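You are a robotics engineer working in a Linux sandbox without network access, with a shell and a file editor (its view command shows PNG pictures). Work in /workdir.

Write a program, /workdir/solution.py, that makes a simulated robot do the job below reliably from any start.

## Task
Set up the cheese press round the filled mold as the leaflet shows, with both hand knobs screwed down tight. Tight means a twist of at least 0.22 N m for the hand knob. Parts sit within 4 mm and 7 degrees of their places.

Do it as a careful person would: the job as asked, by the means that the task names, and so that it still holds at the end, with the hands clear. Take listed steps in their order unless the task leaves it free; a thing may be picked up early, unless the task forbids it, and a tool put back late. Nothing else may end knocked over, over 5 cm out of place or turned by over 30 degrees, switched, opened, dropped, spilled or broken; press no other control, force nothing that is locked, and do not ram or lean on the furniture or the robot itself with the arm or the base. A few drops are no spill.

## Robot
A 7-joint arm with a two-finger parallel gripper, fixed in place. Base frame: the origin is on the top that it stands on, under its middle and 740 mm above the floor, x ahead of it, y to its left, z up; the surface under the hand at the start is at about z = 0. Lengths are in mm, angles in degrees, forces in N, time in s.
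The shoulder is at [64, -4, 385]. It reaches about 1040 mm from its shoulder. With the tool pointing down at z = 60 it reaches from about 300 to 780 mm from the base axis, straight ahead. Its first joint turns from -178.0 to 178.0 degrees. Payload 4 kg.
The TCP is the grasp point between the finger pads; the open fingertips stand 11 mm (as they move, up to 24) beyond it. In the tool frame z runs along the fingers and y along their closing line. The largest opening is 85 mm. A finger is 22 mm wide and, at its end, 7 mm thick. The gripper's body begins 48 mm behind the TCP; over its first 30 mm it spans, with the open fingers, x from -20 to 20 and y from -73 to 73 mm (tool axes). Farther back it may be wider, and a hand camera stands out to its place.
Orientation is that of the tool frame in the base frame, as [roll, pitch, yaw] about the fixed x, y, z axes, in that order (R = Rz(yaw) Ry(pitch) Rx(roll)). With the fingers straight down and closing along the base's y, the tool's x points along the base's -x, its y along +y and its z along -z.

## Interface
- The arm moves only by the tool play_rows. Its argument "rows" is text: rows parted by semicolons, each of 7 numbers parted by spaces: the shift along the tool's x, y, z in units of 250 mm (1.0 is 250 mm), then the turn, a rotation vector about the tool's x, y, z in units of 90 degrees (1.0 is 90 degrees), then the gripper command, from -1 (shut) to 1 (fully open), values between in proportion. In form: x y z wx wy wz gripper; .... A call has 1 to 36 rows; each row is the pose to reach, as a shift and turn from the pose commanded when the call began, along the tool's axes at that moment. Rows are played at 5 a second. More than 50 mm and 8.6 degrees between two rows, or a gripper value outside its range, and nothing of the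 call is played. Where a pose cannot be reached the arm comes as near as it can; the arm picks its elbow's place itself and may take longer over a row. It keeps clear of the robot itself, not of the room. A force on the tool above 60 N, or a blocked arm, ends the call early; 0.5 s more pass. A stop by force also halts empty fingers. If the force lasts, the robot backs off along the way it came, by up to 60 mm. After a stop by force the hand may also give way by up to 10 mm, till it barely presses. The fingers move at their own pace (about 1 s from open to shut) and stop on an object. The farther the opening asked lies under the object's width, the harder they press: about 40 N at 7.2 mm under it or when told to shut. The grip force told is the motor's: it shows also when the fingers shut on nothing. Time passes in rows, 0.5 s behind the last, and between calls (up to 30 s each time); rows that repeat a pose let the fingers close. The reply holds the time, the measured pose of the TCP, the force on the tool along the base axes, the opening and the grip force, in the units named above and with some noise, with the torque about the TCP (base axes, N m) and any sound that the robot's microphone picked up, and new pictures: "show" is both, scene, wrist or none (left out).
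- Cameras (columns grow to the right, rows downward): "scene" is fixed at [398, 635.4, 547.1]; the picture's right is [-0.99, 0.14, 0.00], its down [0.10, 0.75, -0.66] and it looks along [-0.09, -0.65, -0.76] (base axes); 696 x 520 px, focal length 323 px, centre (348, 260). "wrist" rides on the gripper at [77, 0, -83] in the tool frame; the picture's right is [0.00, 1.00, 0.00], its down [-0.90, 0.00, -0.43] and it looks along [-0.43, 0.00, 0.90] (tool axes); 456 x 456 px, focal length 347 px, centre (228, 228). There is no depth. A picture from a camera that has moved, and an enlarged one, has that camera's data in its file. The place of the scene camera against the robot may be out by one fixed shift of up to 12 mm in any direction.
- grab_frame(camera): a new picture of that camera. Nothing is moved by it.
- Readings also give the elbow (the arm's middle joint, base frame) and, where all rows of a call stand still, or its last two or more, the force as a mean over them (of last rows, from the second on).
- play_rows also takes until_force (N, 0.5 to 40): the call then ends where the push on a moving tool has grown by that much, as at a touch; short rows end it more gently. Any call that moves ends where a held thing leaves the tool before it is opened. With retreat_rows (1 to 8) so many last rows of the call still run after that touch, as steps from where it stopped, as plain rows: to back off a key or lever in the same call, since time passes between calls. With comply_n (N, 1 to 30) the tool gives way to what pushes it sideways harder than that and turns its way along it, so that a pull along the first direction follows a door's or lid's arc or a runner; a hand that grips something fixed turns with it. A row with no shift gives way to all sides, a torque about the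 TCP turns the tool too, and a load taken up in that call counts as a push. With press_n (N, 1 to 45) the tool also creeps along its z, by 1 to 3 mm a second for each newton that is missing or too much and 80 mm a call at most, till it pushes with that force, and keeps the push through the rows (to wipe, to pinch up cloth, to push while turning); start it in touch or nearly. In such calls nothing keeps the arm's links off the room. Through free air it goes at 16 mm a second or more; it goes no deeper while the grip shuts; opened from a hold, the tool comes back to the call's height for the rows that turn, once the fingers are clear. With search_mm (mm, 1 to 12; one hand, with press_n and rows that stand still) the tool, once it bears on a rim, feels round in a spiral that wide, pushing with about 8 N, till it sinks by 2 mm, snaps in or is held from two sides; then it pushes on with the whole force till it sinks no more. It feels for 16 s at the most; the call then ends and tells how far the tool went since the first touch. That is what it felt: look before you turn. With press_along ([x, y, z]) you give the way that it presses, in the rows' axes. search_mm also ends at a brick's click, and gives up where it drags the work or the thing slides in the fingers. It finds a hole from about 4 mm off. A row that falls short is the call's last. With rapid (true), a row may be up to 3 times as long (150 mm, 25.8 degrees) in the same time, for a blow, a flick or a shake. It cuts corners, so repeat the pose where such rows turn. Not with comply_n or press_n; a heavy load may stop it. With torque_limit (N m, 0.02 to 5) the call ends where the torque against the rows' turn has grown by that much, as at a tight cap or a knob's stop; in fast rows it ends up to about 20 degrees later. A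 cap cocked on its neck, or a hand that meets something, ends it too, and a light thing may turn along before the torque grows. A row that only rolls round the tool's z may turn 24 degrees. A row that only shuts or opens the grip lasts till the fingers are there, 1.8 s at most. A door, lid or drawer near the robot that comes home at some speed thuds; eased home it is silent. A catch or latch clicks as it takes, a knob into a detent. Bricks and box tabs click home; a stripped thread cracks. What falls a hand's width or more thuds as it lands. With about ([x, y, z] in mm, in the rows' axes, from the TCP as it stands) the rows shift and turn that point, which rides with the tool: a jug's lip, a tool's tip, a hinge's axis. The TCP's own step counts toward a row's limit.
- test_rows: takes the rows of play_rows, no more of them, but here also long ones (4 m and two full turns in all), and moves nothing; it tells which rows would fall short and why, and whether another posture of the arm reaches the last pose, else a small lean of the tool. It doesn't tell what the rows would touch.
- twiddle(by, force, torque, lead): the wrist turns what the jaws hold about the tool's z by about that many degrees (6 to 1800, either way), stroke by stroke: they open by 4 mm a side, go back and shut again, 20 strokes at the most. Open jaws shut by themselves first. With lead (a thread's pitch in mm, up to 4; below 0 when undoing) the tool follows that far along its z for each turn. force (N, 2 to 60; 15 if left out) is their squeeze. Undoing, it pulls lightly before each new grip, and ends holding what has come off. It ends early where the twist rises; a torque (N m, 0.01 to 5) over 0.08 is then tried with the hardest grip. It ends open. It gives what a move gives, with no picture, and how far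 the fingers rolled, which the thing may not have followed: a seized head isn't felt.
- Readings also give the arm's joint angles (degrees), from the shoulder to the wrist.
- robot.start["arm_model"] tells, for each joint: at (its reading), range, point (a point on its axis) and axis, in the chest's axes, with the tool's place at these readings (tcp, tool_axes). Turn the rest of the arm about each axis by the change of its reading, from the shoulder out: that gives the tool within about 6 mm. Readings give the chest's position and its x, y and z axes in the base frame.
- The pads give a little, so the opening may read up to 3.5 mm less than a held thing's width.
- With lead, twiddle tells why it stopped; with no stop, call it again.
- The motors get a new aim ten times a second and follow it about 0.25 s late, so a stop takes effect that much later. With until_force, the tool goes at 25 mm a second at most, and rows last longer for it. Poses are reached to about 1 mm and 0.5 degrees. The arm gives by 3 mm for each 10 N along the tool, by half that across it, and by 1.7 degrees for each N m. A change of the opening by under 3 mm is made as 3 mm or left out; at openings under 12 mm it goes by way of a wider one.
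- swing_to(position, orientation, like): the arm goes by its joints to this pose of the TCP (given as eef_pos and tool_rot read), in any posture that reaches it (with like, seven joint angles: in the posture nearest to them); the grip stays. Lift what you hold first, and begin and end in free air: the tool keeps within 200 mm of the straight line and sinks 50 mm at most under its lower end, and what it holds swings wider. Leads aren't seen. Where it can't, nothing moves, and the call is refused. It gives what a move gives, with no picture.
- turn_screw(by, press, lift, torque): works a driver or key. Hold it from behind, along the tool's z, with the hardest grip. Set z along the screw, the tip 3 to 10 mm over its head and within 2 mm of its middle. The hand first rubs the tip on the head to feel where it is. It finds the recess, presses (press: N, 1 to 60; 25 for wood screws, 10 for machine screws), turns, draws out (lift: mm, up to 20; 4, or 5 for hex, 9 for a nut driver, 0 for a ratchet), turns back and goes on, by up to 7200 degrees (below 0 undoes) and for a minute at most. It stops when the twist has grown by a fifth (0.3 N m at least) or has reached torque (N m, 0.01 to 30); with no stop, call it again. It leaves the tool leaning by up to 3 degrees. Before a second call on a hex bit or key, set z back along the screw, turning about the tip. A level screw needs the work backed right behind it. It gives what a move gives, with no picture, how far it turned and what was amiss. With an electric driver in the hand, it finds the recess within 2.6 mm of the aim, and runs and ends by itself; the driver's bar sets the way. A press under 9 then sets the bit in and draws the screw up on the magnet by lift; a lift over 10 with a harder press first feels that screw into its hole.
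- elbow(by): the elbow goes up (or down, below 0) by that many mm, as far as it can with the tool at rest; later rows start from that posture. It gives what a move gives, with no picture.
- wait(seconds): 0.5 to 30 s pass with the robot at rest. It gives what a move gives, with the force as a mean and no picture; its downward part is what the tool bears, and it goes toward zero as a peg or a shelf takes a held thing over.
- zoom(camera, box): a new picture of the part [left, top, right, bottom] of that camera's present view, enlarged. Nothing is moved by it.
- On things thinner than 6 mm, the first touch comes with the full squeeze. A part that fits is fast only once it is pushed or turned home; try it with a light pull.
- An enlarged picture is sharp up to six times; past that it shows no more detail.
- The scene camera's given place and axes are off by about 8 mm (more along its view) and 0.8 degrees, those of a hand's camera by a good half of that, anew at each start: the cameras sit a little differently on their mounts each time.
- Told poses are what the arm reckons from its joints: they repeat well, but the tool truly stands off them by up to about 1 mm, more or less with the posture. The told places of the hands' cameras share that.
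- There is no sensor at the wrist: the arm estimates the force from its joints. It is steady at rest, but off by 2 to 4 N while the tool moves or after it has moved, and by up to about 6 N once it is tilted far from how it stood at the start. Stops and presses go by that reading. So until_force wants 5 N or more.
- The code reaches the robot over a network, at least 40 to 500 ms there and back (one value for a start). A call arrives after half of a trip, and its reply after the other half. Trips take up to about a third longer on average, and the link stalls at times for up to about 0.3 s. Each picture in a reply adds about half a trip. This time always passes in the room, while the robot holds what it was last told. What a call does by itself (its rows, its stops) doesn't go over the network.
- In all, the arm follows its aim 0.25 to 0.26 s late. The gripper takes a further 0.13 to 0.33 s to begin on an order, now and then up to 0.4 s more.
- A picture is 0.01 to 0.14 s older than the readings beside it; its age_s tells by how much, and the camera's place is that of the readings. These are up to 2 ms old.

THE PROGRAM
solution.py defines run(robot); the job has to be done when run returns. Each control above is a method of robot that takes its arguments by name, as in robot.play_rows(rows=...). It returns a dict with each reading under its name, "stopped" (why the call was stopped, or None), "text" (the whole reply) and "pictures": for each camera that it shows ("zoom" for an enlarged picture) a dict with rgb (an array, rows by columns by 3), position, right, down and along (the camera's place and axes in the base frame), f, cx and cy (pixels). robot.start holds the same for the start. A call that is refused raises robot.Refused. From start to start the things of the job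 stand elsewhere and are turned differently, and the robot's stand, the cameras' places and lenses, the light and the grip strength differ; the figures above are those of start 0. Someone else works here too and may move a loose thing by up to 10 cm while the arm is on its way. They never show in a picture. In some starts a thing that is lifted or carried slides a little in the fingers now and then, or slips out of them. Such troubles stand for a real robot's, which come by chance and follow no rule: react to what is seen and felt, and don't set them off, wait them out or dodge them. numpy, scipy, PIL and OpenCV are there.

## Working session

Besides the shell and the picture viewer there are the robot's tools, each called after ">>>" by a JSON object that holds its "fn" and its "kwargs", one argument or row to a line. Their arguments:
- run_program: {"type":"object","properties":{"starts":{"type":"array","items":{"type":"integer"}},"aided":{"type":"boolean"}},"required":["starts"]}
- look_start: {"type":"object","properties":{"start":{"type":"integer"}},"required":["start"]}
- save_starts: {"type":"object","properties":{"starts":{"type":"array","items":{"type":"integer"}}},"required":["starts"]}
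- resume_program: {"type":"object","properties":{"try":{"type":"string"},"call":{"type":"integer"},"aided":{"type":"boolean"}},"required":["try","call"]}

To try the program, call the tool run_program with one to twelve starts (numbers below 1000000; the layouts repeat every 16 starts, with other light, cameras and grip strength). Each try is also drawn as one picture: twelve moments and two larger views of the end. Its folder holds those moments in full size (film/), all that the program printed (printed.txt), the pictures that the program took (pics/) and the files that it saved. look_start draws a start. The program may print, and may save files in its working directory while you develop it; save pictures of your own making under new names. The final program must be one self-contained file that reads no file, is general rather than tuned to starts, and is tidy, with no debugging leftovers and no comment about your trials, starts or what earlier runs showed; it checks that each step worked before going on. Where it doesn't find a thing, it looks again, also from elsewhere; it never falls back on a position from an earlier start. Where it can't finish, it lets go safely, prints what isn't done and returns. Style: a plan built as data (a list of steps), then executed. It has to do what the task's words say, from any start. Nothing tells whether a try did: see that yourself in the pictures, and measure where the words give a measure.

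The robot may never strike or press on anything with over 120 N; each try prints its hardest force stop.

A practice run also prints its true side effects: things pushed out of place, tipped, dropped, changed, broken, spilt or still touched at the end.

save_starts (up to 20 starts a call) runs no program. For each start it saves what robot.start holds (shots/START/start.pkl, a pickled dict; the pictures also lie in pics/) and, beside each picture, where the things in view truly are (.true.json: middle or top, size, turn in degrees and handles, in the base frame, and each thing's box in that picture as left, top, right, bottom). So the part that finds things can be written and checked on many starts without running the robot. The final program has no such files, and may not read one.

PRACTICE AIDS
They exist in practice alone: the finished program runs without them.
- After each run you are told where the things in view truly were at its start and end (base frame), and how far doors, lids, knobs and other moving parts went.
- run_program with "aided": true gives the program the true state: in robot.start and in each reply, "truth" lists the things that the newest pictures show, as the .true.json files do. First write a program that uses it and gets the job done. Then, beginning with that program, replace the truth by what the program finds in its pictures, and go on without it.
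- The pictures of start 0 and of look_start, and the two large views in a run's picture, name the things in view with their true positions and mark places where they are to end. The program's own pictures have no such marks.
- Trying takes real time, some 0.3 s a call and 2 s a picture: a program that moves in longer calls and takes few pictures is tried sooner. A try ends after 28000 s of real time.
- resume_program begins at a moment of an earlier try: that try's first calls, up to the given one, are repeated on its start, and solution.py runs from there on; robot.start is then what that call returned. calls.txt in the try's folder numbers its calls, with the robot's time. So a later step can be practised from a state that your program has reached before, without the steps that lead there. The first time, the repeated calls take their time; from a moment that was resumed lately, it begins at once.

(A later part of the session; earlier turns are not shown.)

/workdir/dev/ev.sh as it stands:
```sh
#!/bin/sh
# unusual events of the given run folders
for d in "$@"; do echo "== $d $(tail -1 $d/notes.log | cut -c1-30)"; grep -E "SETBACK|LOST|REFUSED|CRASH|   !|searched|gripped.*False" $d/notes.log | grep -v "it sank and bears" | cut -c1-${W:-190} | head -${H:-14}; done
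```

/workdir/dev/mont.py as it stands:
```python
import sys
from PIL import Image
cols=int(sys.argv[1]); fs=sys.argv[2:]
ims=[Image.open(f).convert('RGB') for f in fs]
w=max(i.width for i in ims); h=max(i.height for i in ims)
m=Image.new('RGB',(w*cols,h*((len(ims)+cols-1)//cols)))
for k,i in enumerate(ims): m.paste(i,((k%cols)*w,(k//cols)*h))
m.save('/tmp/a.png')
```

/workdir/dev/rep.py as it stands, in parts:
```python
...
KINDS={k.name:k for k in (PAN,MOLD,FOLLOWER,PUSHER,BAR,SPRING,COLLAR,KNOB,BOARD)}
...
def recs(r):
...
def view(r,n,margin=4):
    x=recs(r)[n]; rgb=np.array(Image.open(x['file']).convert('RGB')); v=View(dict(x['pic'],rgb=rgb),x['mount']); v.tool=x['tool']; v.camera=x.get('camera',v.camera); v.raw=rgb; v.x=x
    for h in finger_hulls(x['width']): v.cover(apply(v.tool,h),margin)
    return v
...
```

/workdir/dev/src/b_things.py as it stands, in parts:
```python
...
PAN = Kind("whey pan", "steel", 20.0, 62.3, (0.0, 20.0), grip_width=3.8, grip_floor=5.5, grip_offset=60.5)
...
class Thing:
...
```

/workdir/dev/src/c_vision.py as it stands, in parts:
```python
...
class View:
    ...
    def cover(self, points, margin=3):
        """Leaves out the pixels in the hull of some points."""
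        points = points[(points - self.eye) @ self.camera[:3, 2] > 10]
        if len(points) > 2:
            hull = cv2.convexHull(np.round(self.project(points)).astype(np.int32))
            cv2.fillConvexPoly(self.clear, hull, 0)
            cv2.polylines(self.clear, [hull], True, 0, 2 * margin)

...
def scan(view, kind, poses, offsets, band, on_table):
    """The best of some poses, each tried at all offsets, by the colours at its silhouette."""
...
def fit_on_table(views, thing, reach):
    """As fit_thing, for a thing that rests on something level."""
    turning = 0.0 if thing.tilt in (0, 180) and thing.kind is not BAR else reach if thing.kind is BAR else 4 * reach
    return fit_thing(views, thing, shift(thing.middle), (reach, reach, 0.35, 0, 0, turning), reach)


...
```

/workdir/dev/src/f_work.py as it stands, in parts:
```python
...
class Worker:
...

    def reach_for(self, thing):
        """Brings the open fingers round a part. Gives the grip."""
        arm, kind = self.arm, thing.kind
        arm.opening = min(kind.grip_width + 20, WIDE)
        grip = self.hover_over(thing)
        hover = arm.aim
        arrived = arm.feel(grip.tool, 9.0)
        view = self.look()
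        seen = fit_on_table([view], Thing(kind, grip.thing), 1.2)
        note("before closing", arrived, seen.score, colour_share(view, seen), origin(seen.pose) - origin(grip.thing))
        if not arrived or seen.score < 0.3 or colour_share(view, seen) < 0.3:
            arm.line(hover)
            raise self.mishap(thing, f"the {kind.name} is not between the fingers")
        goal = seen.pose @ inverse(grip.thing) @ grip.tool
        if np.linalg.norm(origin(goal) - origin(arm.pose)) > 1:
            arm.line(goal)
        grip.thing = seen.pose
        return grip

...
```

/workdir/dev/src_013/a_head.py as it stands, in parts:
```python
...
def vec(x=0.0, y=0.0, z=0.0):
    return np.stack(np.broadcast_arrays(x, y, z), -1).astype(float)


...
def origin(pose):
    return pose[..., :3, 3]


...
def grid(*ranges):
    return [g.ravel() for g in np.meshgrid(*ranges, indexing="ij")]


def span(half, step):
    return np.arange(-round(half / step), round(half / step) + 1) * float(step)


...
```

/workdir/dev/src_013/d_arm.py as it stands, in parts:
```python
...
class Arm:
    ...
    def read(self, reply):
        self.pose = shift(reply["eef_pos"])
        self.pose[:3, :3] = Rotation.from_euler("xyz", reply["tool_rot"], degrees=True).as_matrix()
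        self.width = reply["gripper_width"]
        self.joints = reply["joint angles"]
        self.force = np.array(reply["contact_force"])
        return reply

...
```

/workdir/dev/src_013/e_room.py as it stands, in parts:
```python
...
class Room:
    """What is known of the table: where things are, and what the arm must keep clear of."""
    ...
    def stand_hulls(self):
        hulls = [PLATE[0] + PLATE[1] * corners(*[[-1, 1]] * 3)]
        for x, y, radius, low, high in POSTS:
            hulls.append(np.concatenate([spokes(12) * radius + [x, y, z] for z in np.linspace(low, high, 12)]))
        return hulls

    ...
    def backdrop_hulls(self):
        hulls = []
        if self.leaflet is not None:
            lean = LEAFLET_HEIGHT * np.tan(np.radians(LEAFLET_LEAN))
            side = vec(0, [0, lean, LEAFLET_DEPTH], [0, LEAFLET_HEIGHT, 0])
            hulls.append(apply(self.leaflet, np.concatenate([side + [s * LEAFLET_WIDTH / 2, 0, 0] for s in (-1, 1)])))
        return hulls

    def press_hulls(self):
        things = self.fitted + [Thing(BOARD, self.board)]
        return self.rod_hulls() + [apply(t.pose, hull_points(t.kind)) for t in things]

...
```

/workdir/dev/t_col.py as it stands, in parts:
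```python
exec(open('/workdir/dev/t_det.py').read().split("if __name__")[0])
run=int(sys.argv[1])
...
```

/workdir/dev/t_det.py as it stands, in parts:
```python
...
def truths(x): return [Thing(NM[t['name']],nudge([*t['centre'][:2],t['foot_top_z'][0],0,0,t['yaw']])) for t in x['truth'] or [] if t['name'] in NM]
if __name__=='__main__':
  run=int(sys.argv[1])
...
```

>>> {"fn": "run_program", "kwargs": {
  "starts": [11,8,32,33,35,36,39,42,44,45,46,47],
  "aided": true
}}

```text
start 11: the program ran to its end; ended at 1195 s after 397 calls; force stops 0; side effects: none; picture: runs/014_start11/film.png
truly, at the start (base frame, mm): whey pan middle [766.0, -122.0, 10.0], turned -155.0 degrees; filled cheese mold middle [563.0, -478.0, 39.0], turned -146.0 degrees; follower middle [305.0, -29.0, 19.0], turned -179.0 degrees; pusher block middle [538.0, -84.0, 23.0], turned 53.0 degrees; pressure bar middle [296.0, -404.0, 9.0], turned 179.0 degrees; press spring middle [480.0, -145.0, 17.0], turned 113.0 degrees; thrust collar middle [138.0, -321.0, 6.0], turned -130.0 degrees; press spring middle [144.0, -420.0, 17.0], turned 116.0 degrees; thrust collar middle [278.0, -121.0, 6.0], turned 150.0 degrees; hand knob middle [926.0, -280.0, 12.0], turned -154.0 degrees; hand knob middle [806.0, -449.0, 12.0], turned -42.0 degrees; cheese press base middle [528.0, -260.0, 108.0], turned 180.0 degrees
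truly, at the end (base frame, mm): whey pan middle [526.0, -259.0, 43.0], turned -126.0 degrees; filled cheese mold middle [528.0, -258.0, 75.0], turned -112.0 degrees; follower middle [529.0, -259.0, 105.0], turned 162.0 degrees; pusher block middle [528.0, -259.0, 121.0], turned 16.0 degrees; pressure bar middle [527.0, -260.0, 153.0], turned -180.0 degrees; press spring middle [438.0, -261.0, 179.0], turned -1.0 degrees; press spring middle [616.0, -260.0, 179.0], turned -175.0 degrees; thrust collar middle [617.0, -260.0, 202.0], turned 149.0 degrees; hand knob middle [438.0, -260.0, 219.0], turned 34.0 degrees; hand knob middle [618.0, -260.0, 219.0], turned -157.0 degrees; cheese press base middle [528.0, -260.0, 108.0], turned 180.0 degrees
The cheese press is set up and both hand knobs are tight.

start 8: the program ran to its end; ended at 982 s after 370 calls; force stops 0; side effects: none; picture: runs/014_start8/film.png
truly, at the start (base frame, mm): whey pan middle [169.0, 229.0, 10.0], turned 118.0 degrees; filled cheese mold middle [447.0, 294.0, 39.0], turned 76.0 degrees; follower middle [547.0, -123.0, 19.0], turned -174.0 degrees; pusher block middle [532.0, 116.0, 23.0], turned 58.0 degrees; pressure bar middle [715.0, -78.0, 9.0], turned 110.0 degrees; press spring middle [409.0, -155.0, 17.0], turned 98.0 degrees; thrust collar middle [382.0, -265.0, 6.0], turned -131.0 degrees; press spring middle [278.0, -70.0, 17.0], turned 162.0 degrees; thrust collar middle [486.0, -327.0, 6.0], turned -104.0 degrees; hand knob middle [59.0, 310.0, 12.0], turned 37.0 degrees; hand knob middle [244.0, 378.0, 12.0], turned 35.0 degrees; cheese press base middle [376.0, 62.0, 108.0], turned -45.0 degrees
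truly, at the end (base frame, mm): whey pan middle [377.0, 61.0, 43.0], turned -49.0 degrees; filled cheese mold middle [377.0, 62.0, 76.0], turned 1.0 degrees; follower middle [376.0, 62.0, 106.0], turned -144.0 degrees; pusher block middle [375.0, 63.0, 121.0], turned 43.0 degrees; pressure bar middle [376.0, 63.0, 153.0], turned 135.0 degrees; press spring middle [439.0, -1.0, 179.0], turned 115.0 degrees; thrust collar middle [313.0, 126.0, 202.0], turned -44.0 degrees; press spring middle [314.0, 127.0, 180.0], turned -150.0 degrees; thrust collar middle [440.0, -1.0, 202.0], turned -70.0 degrees; hand knob middle [440.0, -2.0, 219.0], turned 125.0 degrees; hand knob middle [313.0, 126.0, 219.0], turned 0.0 degrees; cheese press base middle [376.0, 62.0, 108.0], turned -45.0 degrees; cheese press leaflet middle [810.0, 76.0, 133.0], turned -45.0 degrees
The cheese press is set up and both hand knobs are tight.

start 32: the program ran to its end; ended at 2456 s after 894 calls; force stops 0; side effects: none; picture: runs/014_start32/film.png
truly, at the start (base frame, mm): whey pan middle [131.0, 309.0, 10.0], turned 7.0 degrees; filled cheese mold middle [-65.0, 380.0, 39.0], turned -105.0 degrees; follower middle [464.0, 148.0, 19.0], turned 159.0 degrees; pusher block middle [691.0, 122.0, 23.0], turned -43.0 degrees; pressure bar middle [712.0, 418.0, 9.0], turned -166.0 degrees; press spring middle [569.0, 490.0, 17.0], turned 154.0 degrees; thrust collar middle [435.0, 481.0, 6.0], turned -13.0 degrees; press spring middle [548.0, 62.0, 17.0], turned -52.0 degrees; thrust collar middle [627.0, 211.0, 6.0], turned -150.0 degrees; hand knob middle [193.0, 568.0, 12.0], turned -84.0 degrees; hand knob middle [282.0, 541.0, 12.0], turned 30.0 degrees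; cheese press base middle [372.0, 360.0, 108.0], turned 0.0 degrees
truly, at the end (base frame, mm): whey pan middle [397.0, 360.0, 43.0], turned -52.0 degrees; filled cheese mold middle [397.0, 360.0, 75.0], turned 154.0 degrees; follower middle [399.0, 360.0, 105.0], turned -175.0 degrees; pusher block middle [398.0, 360.0, 121.0], turned 0.0 degrees; pressure bar middle [397.0, 359.0, 153.0], turned -176.0 degrees; press spring middle [486.0, 366.0, 179.0], turned 157.0 degrees; thrust collar middle [488.0, 366.0, 201.0], turned -40.0 degrees; press spring middle [307.0, 352.0, 180.0], turned 1.0 degrees; hand knob middle [488.0, 366.0, 218.0], turned 16.0 degrees; hand knob middle [308.0, 352.0, 219.0], turned 26.0 degrees; cheese press base middle [398.0, 359.0, 108.0], turned 4.0 degrees
Not done: both hand knobs tight.

start 33: the program ran to its end; ended at 142 s after 91 calls; force stops 0; side effects: none; picture: runs/014_start33/film.png
truly, at the start (base frame, mm): whey pan middle [169.0, 586.0, 10.0], turned -99.0 degrees; filled cheese mold middle [538.0, 499.0, 39.0], turned 25.0 degrees; follower middle [138.0, 293.0, 19.0], turned -116.0 degrees; pusher block middle [298.0, 47.0, 23.0], turned -134.0 degrees; pressure bar middle [475.0, 172.0, 9.0], turned 76.0 degrees; press spring middle [208.0, 483.0, 17.0], turned -178.0 degrees; thrust collar middle [411.0, -72.0, 6.0], turned -4.0 degrees; press spring middle [504.0, 312.0, 17.0], turned 142.0 degrees; thrust collar middle [353.0, 172.0, 6.0], turned 82.0 degrees; hand knob middle [388.0, 621.0, 12.0], turned -1.0 degrees; hand knob middle [304.0, 740.0, 12.0], turned -78.0 degrees; cheese press base middle [360.0, 428.0, 108.0], turned -90.0 degrees
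truly, at the end (base frame, mm): whey pan middle [129.0, 653.0, 10.0], turned -100.0 degrees; filled cheese mold middle [538.0, 499.0, 39.0], turned 25.0 degrees; follower middle [138.0, 293.0, 19.0], turned -116.0 degrees; pusher block middle [298.0, 47.0, 23.0], turned -134.0 degrees; pressure bar middle [475.0, 172.0, 9.0], turned 76.0 degrees; press spring middle [208.0, 483.0, 17.0], turned -178.0 degrees; thrust collar middle [411.0, -72.0, 6.0], turned -4.0 degrees; press spring middle [504.0, 312.0, 17.0], turned 142.0 degrees; thrust collar middle [353.0, 172.0, 6.0], turned 82.0 degrees; hand knob middle [388.0, 621.0, 12.0], turned -1.0 degrees; hand knob middle [304.0, 740.0, 12.0], turned -78.0 degrees; cheese press base middle [360.0, 428.0, 108.0], turned -90.0 degrees
Not done: whey pan between the pins; filled mold in the pan; follower on the curd; pusher block on the follower; pressure bar over both rods; spring on the first rod; spring on the second rod; thrust collar on the first rod; thrust collar on the second rod; hand knob screwed onto the first rod; hand knob screwed onto the second rod; both hand knobs tight.

start 35: the program ran to its end; ended at 42 s after 28 calls; force stops 0; side effects: none; picture: runs/014_start35/film.png
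truly, at the start (base frame, mm): whey pan middle [229.0, 255.0, 10.0], turned -103.0 degrees; filled cheese mold middle [490.0, 306.0, 39.0], turned 81.0 degrees; follower middle [103.0, -254.0, 19.0], turned -109.0 degrees; pusher block middle [295.0, -182.0, 23.0], turned 127.0 degrees; pressure bar middle [422.0, -319.0, 9.0], turned 65.0 degrees; press spring middle [492.0, -61.0, 17.0], turned -133.0 degrees; thrust collar middle [219.0, -232.0, 6.0], turned 130.0 degrees; press spring middle [554.0, -165.0, 17.0], turned 99.0 degrees; thrust collar middle [276.0, -275.0, 6.0], turned -34.0 degrees; hand knob middle [353.0, 303.0, 12.0], turned -120.0 degrees; hand knob middle [296.0, 416.0, 12.0], turned 84.0 degrees; cheese press base middle [360.0, 28.0, 108.0], turned -90.0 degrees
truly, at the end (base frame, mm): whey pan middle [229.0, 255.0, 10.0], turned -103.0 degrees; filled cheese mold middle [490.0, 306.0, 39.0], turned 81.0 degrees; follower middle [103.0, -254.0, 19.0], turned -109.0 degrees; pusher block middle [295.0, -182.0, 23.0], turned 127.0 degrees; pressure bar middle [422.0, -319.0, 9.0], turned 65.0 degrees; press spring middle [492.0, -61.0, 17.0], turned -133.0 degrees; thrust collar middle [219.0, -232.0, 6.0], turned 130.0 degrees; press spring middle [554.0, -165.0, 17.0], turned 99.0 degrees; thrust collar middle [276.0, -275.0, 6.0], turned -34.0 degrees; hand knob middle [353.0, 303.0, 12.0], turned -120.0 degrees; hand knob middle [296.0, 416.0, 12.0], turned 84.0 degrees; cheese press leaflet middle [690.0, -290.0, 133.0], turned -89.0 degrees
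Not done: whey pan between the pins; filled mold in the pan; follower on the curd; pusher block on the follower; pressure bar over both rods; spring on the first rod; spring on the second rod; thrust collar on the first rod; thrust collar on the second rod; hand knob screwed onto the first rod; hand knob screwed onto the second rod; both hand knobs tight.

start 36: the program ran to its end; ended at 834 s after 452 calls; force stops 0; side effects: press knob1 is still touched; picture: runs/014_start36/film.png
truly, at the start (base frame, mm): whey pan middle [370.0, 146.0, 10.0], turned 123.0 degrees; filled cheese mold middle [631.0, 149.0, 39.0], turned -176.0 degrees; follower middle [428.0, -191.0, 19.0], turned -95.0 degrees; pusher block middle [563.0, -247.0, 23.0], turned 54.0 degrees; pressure bar middle [775.0, -227.0, 9.0], turned -135.0 degrees; press spring middle [893.0, -271.0, 17.0], turned -103.0 degrees; thrust collar middle [511.0, -291.0, 6.0], turned -38.0 degrees; press spring middle [720.0, -86.0, 17.0], turned 91.0 degrees; thrust collar middle [648.0, -127.0, 6.0], turned 163.0 degrees; hand knob middle [311.0, 272.0, 12.0], turned 97.0 degrees; hand knob middle [151.0, 273.0, 12.0], turned 98.0 degrees; cheese press base middle [518.0, -8.0, 108.0], turned -45.0 degrees
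truly, at the end (base frame, mm): whey pan middle [451.0, 32.0, 43.0], turned 15.0 degrees; filled cheese mold middle [451.0, 33.0, 76.0], turned 116.0 degrees; follower middle [450.0, 35.0, 106.0], turned -61.0 degrees; pusher block middle [450.0, 35.0, 122.0], turned 81.0 degrees; pressure bar middle [454.0, 31.0, 154.0], turned 141.0 degrees; press spring middle [523.0, -25.0, 180.0], turned -75.0 degrees; thrust collar middle [142.0, -130.0, 6.0], turned 100.0 degrees; press spring middle [384.0, 87.0, 180.0], turned 78.0 degrees; thrust collar middle [524.0, -26.0, 202.0], turned 171.0 degrees; hand knob middle [329.0, 101.0, 20.0], turned 47.0 degrees; hand knob middle [455.0, 53.0, 238.0], turned -150.0 degrees; cheese press base middle [454.0, 30.0, 108.0], turned -39.0 degrees
Not done: hand knob screwed onto the first rod; hand knob screwed onto the second rod; both hand knobs tight.

start 39: the program ran to its end; ended at 47 s after 28 calls; force stops 0; side effects: none; picture: runs/014_start39/film.png
truly, at the start (base frame, mm): whey pan middle [127.0, 385.0, 10.0], turned -143.0 degrees; filled cheese mold middle [338.0, 446.0, 39.0], turned -137.0 degrees; follower middle [368.0, -225.0, 19.0], turned 175.0 degrees; pusher block middle [714.0, -204.0, 23.0], turned -123.0 degrees; pressure bar middle [684.0, -20.0, 9.0], turned 177.0 degrees; press spring middle [563.0, 231.0, 17.0], turned -145.0 degrees; thrust collar middle [567.0, -95.0, 6.0], turned -136.0 degrees; press spring middle [561.0, 26.0, 17.0], turned -62.0 degrees; thrust collar middle [780.0, -125.0, 6.0], turned -78.0 degrees; hand knob middle [346.0, 295.0, 12.0], turned -130.0 degrees; hand knob middle [459.0, 305.0, 12.0], turned -151.0 degrees; cheese press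 base middle [412.0, 98.0, 108.0], turned -45.0 degrees
truly, at the end (base frame, mm): whey pan middle [127.0, 385.0, 10.0], turned -143.0 degrees; filled cheese mold middle [338.0, 446.0, 39.0], turned -137.0 degrees; follower middle [368.0, -225.0, 19.0], turned 175.0 degrees; pusher block middle [714.0, -204.0, 23.0], turned -123.0 degrees; pressure bar middle [684.0, -20.0, 9.0], turned 177.0 degrees; press spring middle [563.0, 231.0, 17.0], turned -145.0 degrees; thrust collar middle [567.0, -95.0, 6.0], turned -136.0 degrees; press spring middle [561.0, 26.0, 17.0], turned -62.0 degrees; thrust collar middle [780.0, -125.0, 6.0], turned -78.0 degrees; hand knob middle [346.0, 295.0, 12.0], turned -130.0 degrees; hand knob middle [459.0, 305.0, 12.0], turned -151.0 degrees; cheese press leaflet middle [853.0, 114.0, 133.0], turned -45.0 degrees
Not done: whey pan between the pins; filled mold in the pan; follower on the curd; pusher block on the follower; pressure bar over both rods; spring on the first rod; spring on the second rod; thrust collar on the first rod; thrust collar on the second rod; hand knob screwed onto the first rod; hand knob screwed onto the second rod; both hand knobs tight.

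start 42: the program ran to its end; ended at 136 s after 91 calls; force stops 0; side effects: none; picture: runs/014_start42/film.png
truly, at the start (base frame, mm): whey pan middle [172.0, -306.0, 10.0], turned 14.0 degrees; filled cheese mold middle [576.0, -181.0, 39.0], turned 167.0 degrees; follower middle [197.0, -473.0, 19.0], turned -13.0 degrees; pusher block middle [167.0, -661.0, 23.0], turned 10.0 degrees; pressure bar middle [407.0, -607.0, 9.0], turned -53.0 degrees; press spring middle [420.0, -421.0, 17.0], turned 133.0 degrees; thrust collar middle [310.0, -429.0, 6.0], turned -91.0 degrees; press spring middle [431.0, -463.0, 17.0], turned -158.0 degrees; thrust collar middle [290.0, -513.0, 6.0], turned -60.0 degrees; hand knob middle [311.0, -53.0, 12.0], turned 19.0 degrees; hand knob middle [315.0, 181.0, 12.0], turned 47.0 degrees; cheese press base middle [360.0, -222.0, 108.0], turned -90.0 degrees; cheese press leaflet middle [656.0, -512.0, 133.0], turned -95.0 degrees
truly, at the end (base frame, mm): whey pan middle [200.0, -219.0, 10.0], turned 15.0 degrees; filled cheese mold middle [576.0, -181.0, 39.0], turned 167.0 degrees; follower middle [197.0, -473.0, 19.0], turned -13.0 degrees; pusher block middle [167.0, -661.0, 23.0], turned 10.0 degrees; pressure bar middle [407.0, -607.0, 9.0], turned -53.0 degrees; press spring middle [420.0, -421.0, 17.0], turned 133.0 degrees; thrust collar middle [310.0, -429.0, 6.0], turned -91.0 degrees; press spring middle [431.0, -463.0, 17.0], turned -158.0 degrees; thrust collar middle [290.0, -513.0, 6.0], turned -60.0 degrees; hand knob middle [311.0, -53.0, 12.0], turned 19.0 degrees; hand knob middle [315.0, 181.0, 12.0], turned 47.0 degrees; cheese press base middle [360.0, -222.0, 108.0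], turned -90.0 degrees
Not done: whey pan between the pins; filled mold in the pan; follower on the curd; pusher block on the follower; pressure bar over both rods; spring on the first rod; spring on the second rod; thrust collar on the first rod; thrust collar on the second rod; hand knob screwed onto the first rod; hand knob screwed onto the second rod; both hand knobs tight.

start 44: the program ran to its end; ended at 1005 s after 296 calls; force stops 0; side effects: none; picture: runs/014_start44/film.png
truly, at the start (base frame, mm): whey pan middle [55.0, 340.0, 10.0], turned -78.0 degrees; filled cheese mold middle [315.0, 444.0, 39.0], turned -34.0 degrees; follower middle [508.0, 83.0, 19.0], turned 106.0 degrees; pusher block middle [393.0, -8.0, 23.0], turned -149.0 degrees; pressure bar middle [681.0, -95.0, 9.0], turned 153.0 degrees; press spring middle [666.0, 47.0, 17.0], turned 68.0 degrees; thrust collar middle [502.0, -49.0, 6.0], turned -120.0 degrees; press spring middle [581.0, 181.0, 17.0], turned 42.0 degrees; thrust collar middle [347.0, -169.0, 6.0], turned 130.0 degrees; hand knob middle [-43.0, 456.0, 12.0], turned 77.0 degrees; hand knob middle [160.0, 528.0, 12.0], turned 139.0 degrees; cheese press base middle [305.0, 204.0, 108.0], turned -45.0 degrees; cheese press leaflet middle [741.0, 217.0, 133.0], turned -45.0 degrees
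truly, at the end (base frame, mm): whey pan middle [306.0, 204.0, 43.0], turned 133.0 degrees; filled cheese mold middle [304.0, 205.0, 76.0], turned 46.0 degrees; follower middle [306.0, 203.0, 105.0], turned 115.0 degrees; pusher block middle [307.0, 204.0, 121.0], turned -149.0 degrees; pressure bar middle [305.0, 203.0, 153.0], turned 135.0 degrees; press spring middle [370.0, 141.0, 179.0], turned 91.0 degrees; thrust collar middle [242.0, 267.0, 202.0], turned -52.0 degrees; press spring middle [243.0, 269.0, 180.0], turned 95.0 degrees; thrust collar middle [370.0, 140.0, 201.0], turned -169.0 degrees; hand knob middle [369.0, 140.0, 218.0], turned 141.0 degrees; hand knob middle [242.0, 267.0, 219.0], turned 118.0 degrees; cheese press base middle [305.0, 204.0, 108.0], turned -45.0 degrees; cheese press leaflet middle [741.0, 217.0, 133.0], turned -45.0 degrees
The cheese press is set up and both hand knobs are tight.

start 45: the program ran to its end; ended at 103 s after 73 calls; force stops 0; side effects: none; picture: runs/014_start45/film.png
truly, at the start (base frame, mm): whey pan middle [504.0, 423.0, 10.0], turned -149.0 degrees; filled cheese mold middle [735.0, 126.0, 39.0], turned -60.0 degrees; follower middle [305.0, 167.0, 19.0], turned -130.0 degrees; pusher block middle [168.0, -32.0, 23.0], turned 128.0 degrees; pressure bar middle [383.0, -135.0, 9.0], turned 61.0 degrees; press spring middle [168.0, 201.0, 17.0], turned -167.0 degrees; thrust collar middle [303.0, -52.0, 6.0], turned 179.0 degrees; press spring middle [598.0, 40.0, 17.0], turned -168.0 degrees; thrust collar middle [532.0, -42.0, 6.0], turned -130.0 degrees; hand knob middle [912.0, 445.0, 12.0], turned -135.0 degrees; hand knob middle [699.0, 334.0, 12.0], turned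 -5.0 degrees; cheese press base middle [557.0, 189.0, 108.0], turned -135.0 degrees
truly, at the end (base frame, mm): whey pan middle [504.0, 423.0, 10.0], turned -149.0 degrees; filled cheese mold middle [735.0, 126.0, 39.0], turned -60.0 degrees; follower middle [305.0, 167.0, 19.0], turned -130.0 degrees; pusher block middle [168.0, -32.0, 23.0], turned 128.0 degrees; pressure bar middle [383.0, -135.0, 9.0], turned 61.0 degrees; press spring middle [168.0, 201.0, 17.0], turned -167.0 degrees; thrust collar middle [303.0, -52.0, 6.0], turned 179.0 degrees; press spring middle [598.0, 40.0, 17.0], turned -168.0 degrees; thrust collar middle [532.0, -42.0, 6.0], turned -130.0 degrees; hand knob middle [912.0, 445.0, 12.0], turned -135.0 degrees; hand knob middle [699.0, 334.0, 12.0], turned -5.0 degrees; cheese press base middle [557.0, 189.0, 108.0], turned -135.0 degrees
Not done: whey pan between the pins; filled mold in the pan; follower on the curd; pusher block on the follower; pressure bar over both rods; spring on the first rod; spring on the second rod; thrust collar on the first rod; thrust collar on the second rod; hand knob screwed onto the first rod; hand knob screwed onto the second rod; both hand knobs tight.

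start 46: the program ran to its end; ended at 1022 s after 377 calls; force stops 0; side effects: none; picture: runs/014_start46/film.png
truly, at the start (base frame, mm): whey pan middle [227.0, 532.0, 10.0], turned 52.0 degrees; filled cheese mold middle [396.0, 507.0, 39.0], turned 13.0 degrees; follower middle [470.0, 91.0, 19.0], turned -122.0 degrees; pusher block middle [731.0, 239.0, 23.0], turned -135.0 degrees; pressure bar middle [621.0, 442.0, 9.0], turned -178.0 degrees; press spring middle [578.0, 310.0, 17.0], turned -21.0 degrees; thrust collar middle [659.0, 98.0, 6.0], turned 92.0 degrees; press spring middle [841.0, 264.0, 17.0], turned 172.0 degrees; thrust collar middle [687.0, 49.0, 6.0], turned 75.0 degrees; hand knob middle [22.0, 234.0, 12.0], turned -151.0 degrees; hand knob middle [60.0, 380.0, 12.0], turned 55.0 degrees; cheese press base middle [422.0, 310.0, 108.0], turned 0.0 degrees
truly, at the end (base frame, mm): whey pan middle [422.0, 310.0, 43.0], turned 0.0 degrees; filled cheese mold middle [423.0, 310.0, 75.0], turned -40.0 degrees; follower middle [422.0, 311.0, 105.0], turned -93.0 degrees; pusher block middle [422.0, 311.0, 121.0], turned -116.0 degrees; pressure bar middle [422.0, 311.0, 153.0], turned 180.0 degrees; press spring middle [511.0, 309.0, 179.0], turned -61.0 degrees; thrust collar middle [333.0, 310.0, 202.0], turned 151.0 degrees; press spring middle [333.0, 311.0, 180.0], turned -165.0 degrees; thrust collar middle [513.0, 310.0, 201.0], turned 98.0 degrees; hand knob middle [512.0, 310.0, 218.0], turned -132.0 degrees; hand knob middle [332.0, 310.0, 219.0], turned 13.0 degrees; cheese press base middle [422.0, 310.0, 108.0], turned 0.0 degrees
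The cheese press is set up and both hand knobs are tight.

start 47: the program ran to its end; ended at 54 s after 34 calls; force stops 0; side effects: none; picture: runs/014_start47/film.png
truly, at the start (base frame, mm): whey pan middle [52.0, 295.0, 10.0], turned -26.0 degrees; filled cheese mold middle [190.0, 576.0, 39.0], turned -53.0 degrees; follower middle [356.0, -32.0, 19.0], turned 46.0 degrees; pusher block middle [172.0, 8.0, 23.0], turned 56.0 degrees; pressure bar middle [402.0, -181.0, 9.0], turned 19.0 degrees; press spring middle [439.0, 42.0, 17.0], turned 6.0 degrees; thrust collar middle [417.0, 279.0, 6.0], turned 123.0 degrees; press spring middle [625.0, 36.0, 17.0], turned 28.0 degrees; thrust collar middle [514.0, 136.0, 6.0], turned -64.0 degrees; hand knob middle [119.0, 499.0, 12.0], turned 135.0 degrees; hand knob middle [150.0, 382.0, 12.0], turned -91.0 degrees; cheese press base middle [305.0, 204.0, 108.0], turned -45.0 degrees
truly, at the end (base frame, mm): whey pan middle [52.0, 295.0, 10.0], turned -26.0 degrees; filled cheese mold middle [190.0, 576.0, 39.0], turned -53.0 degrees; follower middle [356.0, -32.0, 19.0], turned 46.0 degrees; pusher block middle [172.0, 8.0, 23.0], turned 56.0 degrees; pressure bar middle [402.0, -181.0, 9.0], turned 19.0 degrees; press spring middle [439.0, 42.0, 17.0], turned 6.0 degrees; thrust collar middle [417.0, 279.0, 6.0], turned 123.0 degrees; press spring middle [625.0, 36.0, 17.0], turned 28.0 degrees; thrust collar middle [514.0, 136.0, 6.0], turned -64.0 degrees; hand knob middle [119.0, 499.0, 12.0], turned 135.0 degrees; hand knob middle [150.0, 382.0, 12.0], turned -91.0 degrees
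Not done: whey pan between the pins; filled mold in the pan; follower on the curd; pusher block on the follower; pressure bar over both rods; spring on the first rod; spring on the second rod; thrust collar on the first rod; thrust collar on the second rod; hand knob screwed onto the first rod; hand knob screwed onto the second rod; both hand knobs tight.
```

```bash
cd /workdir/runs; W=170 H=9 sh ../dev/ev.sh 014_start{33,35,39,42,45,47}; for s in 33 35 39 42 45 47; do grep -E "survey" 014_start$s/notes.log | cut -c1-420; done
```

```text
== 014_start33 [142 c91 p27] cpu 11.11
[92 c51 p17] SETBACK the whey pan is not between the fingers
[96 c55 p18] SETBACK the whey pan is not where it was
[110 c66 p21] SETBACK the whey pan is not between the fingers
[120 c74 p23] SETBACK the whey pan is not between the fingers
[130 c82 p25] SETBACK the whey pan is not between the fingers
[140 c90 p27] SETBACK the whey pan is not between the fingers
== 014_start35 [42 c28 p8] cpu 4.02
[30 c22 p8] SETBACK found no way there
[34 c23 p8] SETBACK found no way there
[36 c24 p8] SETBACK found no way there
[37 c25 p8] SETBACK found no way there
[39 c26 p8] SETBACK found no way there
[40 c27 p8] SETBACK found no way there
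== 014_start39 [47 c28 p8] cpu 3.69
[34 c22 p8] SETBACK found no way there
[38 c23 p8] SETBACK found no way there
[40 c24 p8] SETBACK found no way there
[42 c25 p8] SETBACK found no way there
[43 c26 p8] SETBACK found no way there
[45 c27 p8] SETBACK found no way there
== 014_start42 [136 c91 p27] cpu 8.46
[87 c51 p17] SETBACK the whey pan is not between the fingers
[91 c55 p18] SETBACK the whey pan is not where it was
[104 c66 p21] SETBACK the whey pan is not between the fingers
[114 c74 p23] SETBACK the whey pan is not between the fingers
[124 c82 p25] SETBACK the whey pan is not between the fingers
[134 c90 p27] SETBACK the whey pan is not between the fingers
== 014_start45 [103 c73 p21] cpu 5.57
[51 c32 p11] SETBACK the whey pan is not between the fingers
[61 c40 p13] SETBACK the whey pan is not between the fingers
[71 c48 p15] SETBACK the whey pan is not between the fingers
[81 c56 p17] SETBACK the whey pan is not between the fingers
[92 c64 p19] SETBACK the whey pan is not between the fingers
[102 c72 p21] SETBACK the whey pan is not between the fingers
== 014_start47 [54 c34 p10] cpu 5.5
[42 c28 p10] SETBACK found no way there
[46 c29 p10] SETBACK found no way there
[47 c30 p10] SETBACK found no way there
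[49 c31 p10] SETBACK found no way there
[51 c32 p10] SETBACK found no way there
[52 c33 p10] SETBACK found no way there
[70 c40 p14] survey 445.0 [330. 235.   0.] [('llower', 134, 295, 1.0), ('spring', 502, 313, 0.93), ('d mold', 538, 500, 0.92), ('ey pan', 173, 590, 0.91), ('spring', 207, 486, 0.91), ('collar', 412, -73, 0.91), ('d knob', 390, 621, 0.87), ('d knob', 305, 742, 0.79), ('collar', 351, 174, 0.79), ('re bar', 476, 174, 0.53)]
[30 c22 p8] survey 440.0 [320. 230.   0.] [('ey pan', 493, 294, 0.98), ('d knob', 353, 302, 0.95), ('d mold', 491, 306, 0.94), ('d knob', 296, 415, 0.94), ('llower', 100, -257, 0.93), ('spring', 556, -164, 0.87), ('spring', 489, -62, 0.85), ('collar', 274, -277, 0.7), ('re bar', 423, -320, 0.66), ('collar', 220, -237, 0.64), (' block', 293, -183, 0.63)]
[34 c22 p8] survey 410.0 [300. 225.   0.] [('ey pan', 346, 448, 0.99), ('d mold', 337, 447, 0.99), ('d knob', 459, 307, 0.98), ('d knob', 346, 296, 0.97), ('llower', 367, -226, 0.96), ('spring', 564, 230, 0.9), ('spring', 561, 26, 0.84), ('collar', 567, -95, 0.76), ('collar', 780, -126, 0.67), ('re bar', 686, -20, 0.61), (' block', 714, -204, 0.52)]
[73 c41 p14] survey 450.0 [280. 195.   0.] [('llower', 196, -475, 1.0), ('d knob', 315, 182, 0.97), ('d mold', 578, -181, 0.95), ('spring', 420, -422, 0.93), ('spring', 431, -463, 0.92), ('ey pan', 172, -306, 0.91), ('d knob', 311, -51, 0.9), ('collar', 308, -430, 0.7), ('collar', 290, -513, 0.63), ('re bar', 408, -607, 0.58)]
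[32 c22 p8] survey 440.0 [320. 230.   0.] [('llower', 304, 168, 0.98), ('d mold', 734, 125, 0.97), ('d knob', 913, 445, 0.97), ('d knob', 700, 333, 0.92), ('ey pan', 506, 423, 0.81), ('spring', 596, 40, 0.74), ('spring', 169, 204, 0.73), ('collar', 532, -42, 0.71), ('collar', 303, -49, 0.63), (' block', 165, -30, 0.61), ('re bar', 383, -135, 0.59)]
[42 c28 p10] survey 445.0 [290. 225.   0.] [('ey pan', 201, 577, 1.0), ('d mold', 190, 575, 0.99), ('llower', 357, -34, 0.98), ('spring', 440, 41, 0.9), ('d knob', 119, 498, 0.84), ('spring', 628, 35, 0.82), ('d knob', 147, 383, 0.79), ('collar', 515, 135, 0.76), ('collar', 418, 280, 0.65), ('re bar', 403, -181, 0.63), (' block', 170, 7, 0.63)]
```

```bash
cd /workdir/runs; W=150 H=24 sh ../dev/ev.sh 014_start{11,8,44,46,32,36}
```

```text
== 014_start11 [1194 c397 p86] cpu 19.11
[129 c69 p21] gripped follower 21.6 False 0.0
[192 c95 p25]    ! ['mean force: [-0.89, -0.61, 6.41]', 'the tool went since the first touch: [-3.7, -2.6, -0.3]']
[192 c95 p25] searched 95.82
[192 c95 p25] SETBACK the follower did not go down to its place
[220 c107 p26] searched 86.0
[394 c188 p46]    ! ['mean force: [-3.12, 0.84, 7.65]', 'the tool went since the first touch: [1.5, -1.6, -0.7]']
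[394 c188 p46] searched 158.16
[413 c199 p50] gripped thrust collar 28.3 False 0.0
[464 c223 p54] searched 191.86
[518 c253 p63] gripped hand knob 39.6 False -0.0
[744 c294 p69] SETBACK the hand knob is not between the fingers
[753 c301 p71] SETBACK the hand knob is not where it was
[776 c315 p75] gripped hand knob 39.6 False -0.0
== 014_start8 [982 c370 p88] cpu 22.16
[92 c49 p16] SETBACK the whey pan is not between the fingers
[245 c157 p43] gripped spring 17.2 False 0.0
[312 c199 p52] searched 157.25
[362 c237 p64]    ! ['stopped in row 10: the held thing left the tool; the commanded pose is now the measured one']
[362 c237 p64] SETBACK the way was cut short
[364 c238 p64] LOST thrust collar [ 409.39 -129.21   82.87]
[442 c288 p77] searched 191.79
== 014_start44 [1005 c296 p66] cpu 15.36
[97 c49 p15] SETBACK the filled mold is not where it was
== 014_start46 [1022 c377 p84] cpu 21.43
[150 c98 p28]    ! ['stopped in row 5: the held thing left the tool; the commanded pose is now the measured one']
[150 c98 p28] SETBACK the way was cut short
[151 c99 p28] LOST pusher block [691.2  258.77  59.78]
[210 c133 p38] SETBACK the pressure bar is not between the fingers
[213 c137 p39] SETBACK the pressure bar is not where it was
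[244 c155 p42] searched 161.29
[244 c155 p42] SETBACK the pressure bar did not go down to its place
[279 c176 p47] gripped spring 18.0 False -0.0
[338 c211 p55] gripped spring 18.0 False 0.0
[385 c234 p59] searched 157.19
[665 c310 p76] gripped hand knob 40.8 False 0.0
== 014_start32 [2456 c894 p145] cpu 23.59
[177 c112 p32] gripped pressure bar 36.0 False -0.0
[238 c146 p40] SETBACK the spring is not between the fingers
[250 c153 p42] SETBACK the spring is not where it was
[338 c203 p54] searched 155.84
[627 c287 p72] SETBACK the hand knob did not take the thread
[664 c301 p73]    ! ['mean force: [2.28, 0.61, 8.66]', 'the tool went since the first touch: [-0.5, 0.2, -1.1]']
[664 c301 p73] searched 213.31
[1207 c408 p85] SETBACK the hand knobs did not come tight
[1541 c505 p97] SETBACK the hand knobs did not come tight
[1895 c602 p109] SETBACK the hand knobs did not come tight
[2112 c699 p121] SETBACK the hand knobs did not come tight
[2283 c796 p133] SETBACK the hand knobs did not come tight
[2454 c893 p145] SETBACK the hand knobs did not come tight
== 014_start36 [834 c452 p103] cpu 24.12
[50 c29 p10] SETBACK the whey pan is not between the fingers
[92 c45 p13]    ! ['mean force: [0.13, -1.01, 5.47]', 'the tool went since the first touch: [-2.5, -3.3, -1.2]']
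[92 c45 p13] searched 40.97
[92 c45 p13] SETBACK the whey pan did not go down to its place
[123 c56 p14]    ! ['mean force: [0.09, 0.17, 5.58]', 'the tool went since the first touch: [0.2, 0.6, -1.0]']
[123 c56 p14] searched 41.62
[123 c56 p14] SETBACK the whey pan did not go down to its place
[154 c67 p15]    ! ['mean force: [-0.11, -0.79, 6.52]', 'the tool went since the first touch: [-0.5, -0.8, -1.0]']
[154 c67 p15] searched 44.15
[154 c67 p15] SETBACK the whey pan did not go down to its place
[158 c70 p15] SETBACK the way was cut short
[276 c147 p35] gripped pressure bar 36.0 False -0.0
[365 c192 p44] searched 155.97
[383 c204 p48] gripped spring 18.0 False -0.0
[523 c290 p67] SETBACK the hand knob did not take the thread
[561 c304 p68]    ! ['mean force: [-1.16, 0.65, -23.59]', 'the tool went since the first touch: [-4.5, -5.1, 14.3]']
[561 c304 p68] searched 237.38
[561 c304 p68] SETBACK the hand knob did not go down to its place
[567 c309 p69]    ! ['stopped in row 5: the held thing left the tool; the commanded pose is now the measured one']
[578 c315 p69] SETBACK the hand knob did not take the thread
[580 c316 p69] LOST hand knob [502.18  65.13 167.68]
[770 c421 p100]    ! ['heard: thud']
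[782 c427 p101] SETBACK the hand knob did not take the thread
[805 c438 p102] SETBACK the hand knob did not take the thread
```

```bash
cd /workdir/runs; for s in 33 42 45 36 8; do grep -E "measured whey|before closing" 014_start$s/notes.log | head -4 | cut -c1-110; done; cd ../dev; python3 mont.py 4 ../runs/014_start33/v0{15,17,20,21}.jpg ../runs/014_start45/v0{10,11}.jpg ../runs/014_start42/v0{20,21}.jpg
```

```text
[83 c44 p15] measured whey pan 0.99 0.56 [-1.5  -1.24 -0.07]
[86 c47 p16] measured whey pan 0.97 0.48 [-5.82 -2.21 -0.05]
[90 c50 p17] before closing False 0.08 0.66 [ 0.06  0.2  -0.01]
[96 c55 p18] measured whey pan 0.08 0.07 [ 7.63 24.18  0.11]
[78 c44 p15] measured whey pan 1.0 0.49 [ 3.29  0.21 -0.3 ]
[81 c47 p16] measured whey pan 1.0 0.47 [0.04 0.02 0.03]
[86 c50 p17] before closing False 0.0 0.37 [-0.05 -0.01  0.  ]
[91 c55 p18] measured whey pan 0.02 0.02 [ 6.62 25.8   0.27]
[41 c25 p9] measured whey pan 0.96 0.45 [-6.34 -0.1   0.08]
[44 c28 p10] measured whey pan 0.92 0.43 [ 6.22 -2.78 -0.22]
[49 c31 p11] before closing True 0.28 0.22 [0.01 0.71 0.03]
[54 c36 p12] measured whey pan 0.82 0.5 [ 0.49 -0.53  0.14]
[42 c25 p9] measured whey pan 1.0 0.48 [-1.4   1.26 -0.35]
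[48 c28 p10] before closing True 0.36 0.3 [-0.31 -0.48 -0.08]
[53 c33 p11] measured whey pan 0.97 0.48 [-1.44 -1.5   0.43]
[58 c36 p12] before closing True 0.31 0.37 [-0.17  0.28 -0.01]
[85 c45 p15] measured whey pan 0.98 0.48 [1.15 5.59 0.02]
[90 c48 p16] before closing True 0.53 0.29 [-1.   -0.15  0.1 ]
[95 c53 p17] measured whey pan 0.99 0.51 [-0.18 -0.63 -0.22]
[99 c56 p18] before closing True 0.45 0.31 [-0.97  0.41  0.07]
```

View /tmp/a.png

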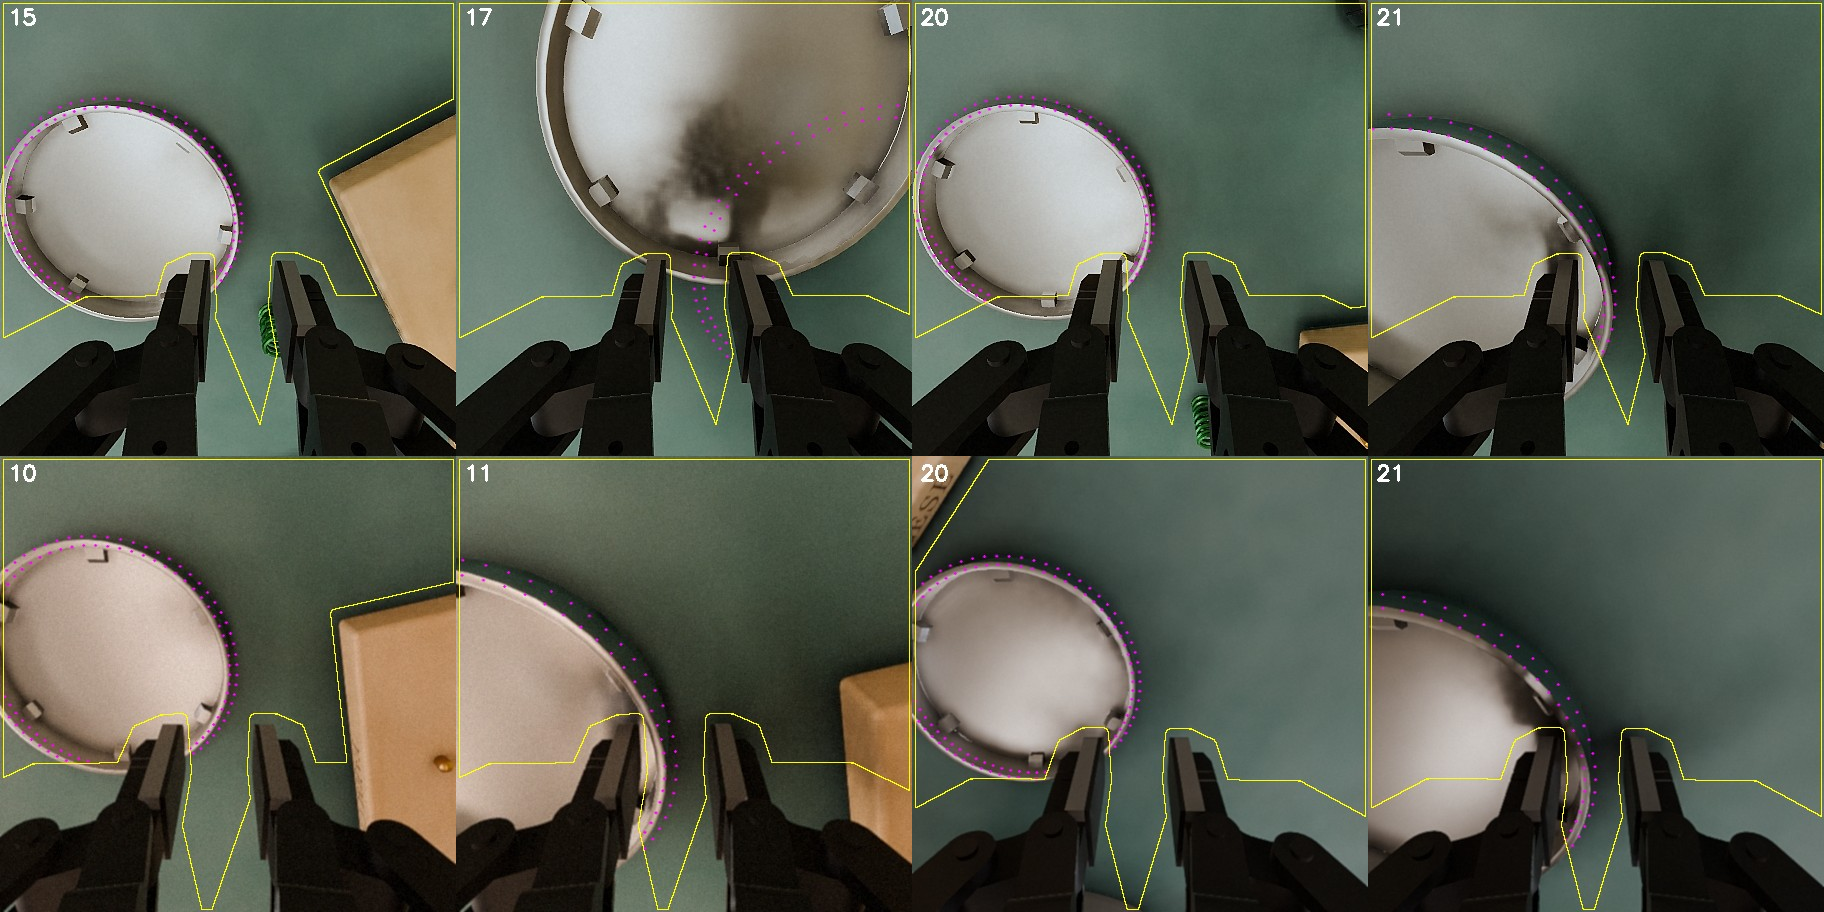

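```bash
cd /workdir/dev; cat > t_pan.py <<'E'
exec(open('/workdir/dev/t_det.py').read().split("if __name__")[0])
def runs(rs):
    for r in rs:
        for d in sorted(glob.glob('/workdir/runs/%03d_start*'%r)): yield (r,int(d.split('start')[1]))
def tview(r,n):
    v=view(r,n); room=Room(); room.board=v.x['board']; room.leaflet=v.x['leaflet']; room.fitted=[Thing(KINDS[k],p) for k,p in v.x['fitted']]
    for h in room.stand_hulls()+room.press_hulls()+room.backdrop_hulls(): v.cover(h)
    return v
if __name__=='__main__':
    both=bead_edges
    def outer(kind,eye): return both(kind,eye)[:1]
    rows=[]
    for r in runs([13,14]):
        c=0
        for n,x in recs(r).items():
            if x['fitted'] or x['held'] or not ('measure' in x['by'] or 'reach_for' in x['by']): continue
            v=tview(r,n); T=[t for t in truths(x) if t.kind is PAN]
            if not T or np.linalg.norm((T[0].middle-origin(v.tool))[:2])>75: continue
            c+=1
            if c>4: break
            t=T[0]; out=[]
            m=scan(v,PAN,[t.pose],vec(*grid(*[span(7.5,1.5)]*2))+[.4,.7,0],2.2,True)
            out+=[np.linalg.norm((m.middle-t.middle)[:2]),m.score]
            for f,reach in ((both,1.2),(outer,2.5)):
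                bead_edges=f; s=fit_on_table([v],m,reach); out+=[np.linalg.norm((s.middle-t.middle)[:2]),s.score]
            bead_edges=both
            rows.append(['measure' in x['by']]+out)
    rows=np.array(rows)
    for k in (1,0):
        a=rows[rows[:,0]==k,1:]; print(len(a)); print(np.percentile(a,[0,10,50,90,100],axis=0))
E
python3 t_pan.py
```

```text
29
[[0.81 0.63 0.19 0.44 0.25 0.56]
 [0.81 0.69 0.38 0.49 0.43 0.78]
 [0.81 0.87 0.99 0.57 0.91 0.94]
 [1.49 0.97 1.51 0.7  1.5  1.  ]
 [2.72 1.   2.97 0.81 1.98 1.02]]
16
[[0.89 0.3  0.32 0.31 0.54 0.59]
 [0.89 0.31 0.95 0.38 0.8  0.66]
 [1.36 0.45 1.4  0.45 1.02 0.81]
 [2.29 0.51 2.26 0.53 1.99 0.94]
 [2.72 0.7  3.66 0.55 2.66 1.  ]]
```

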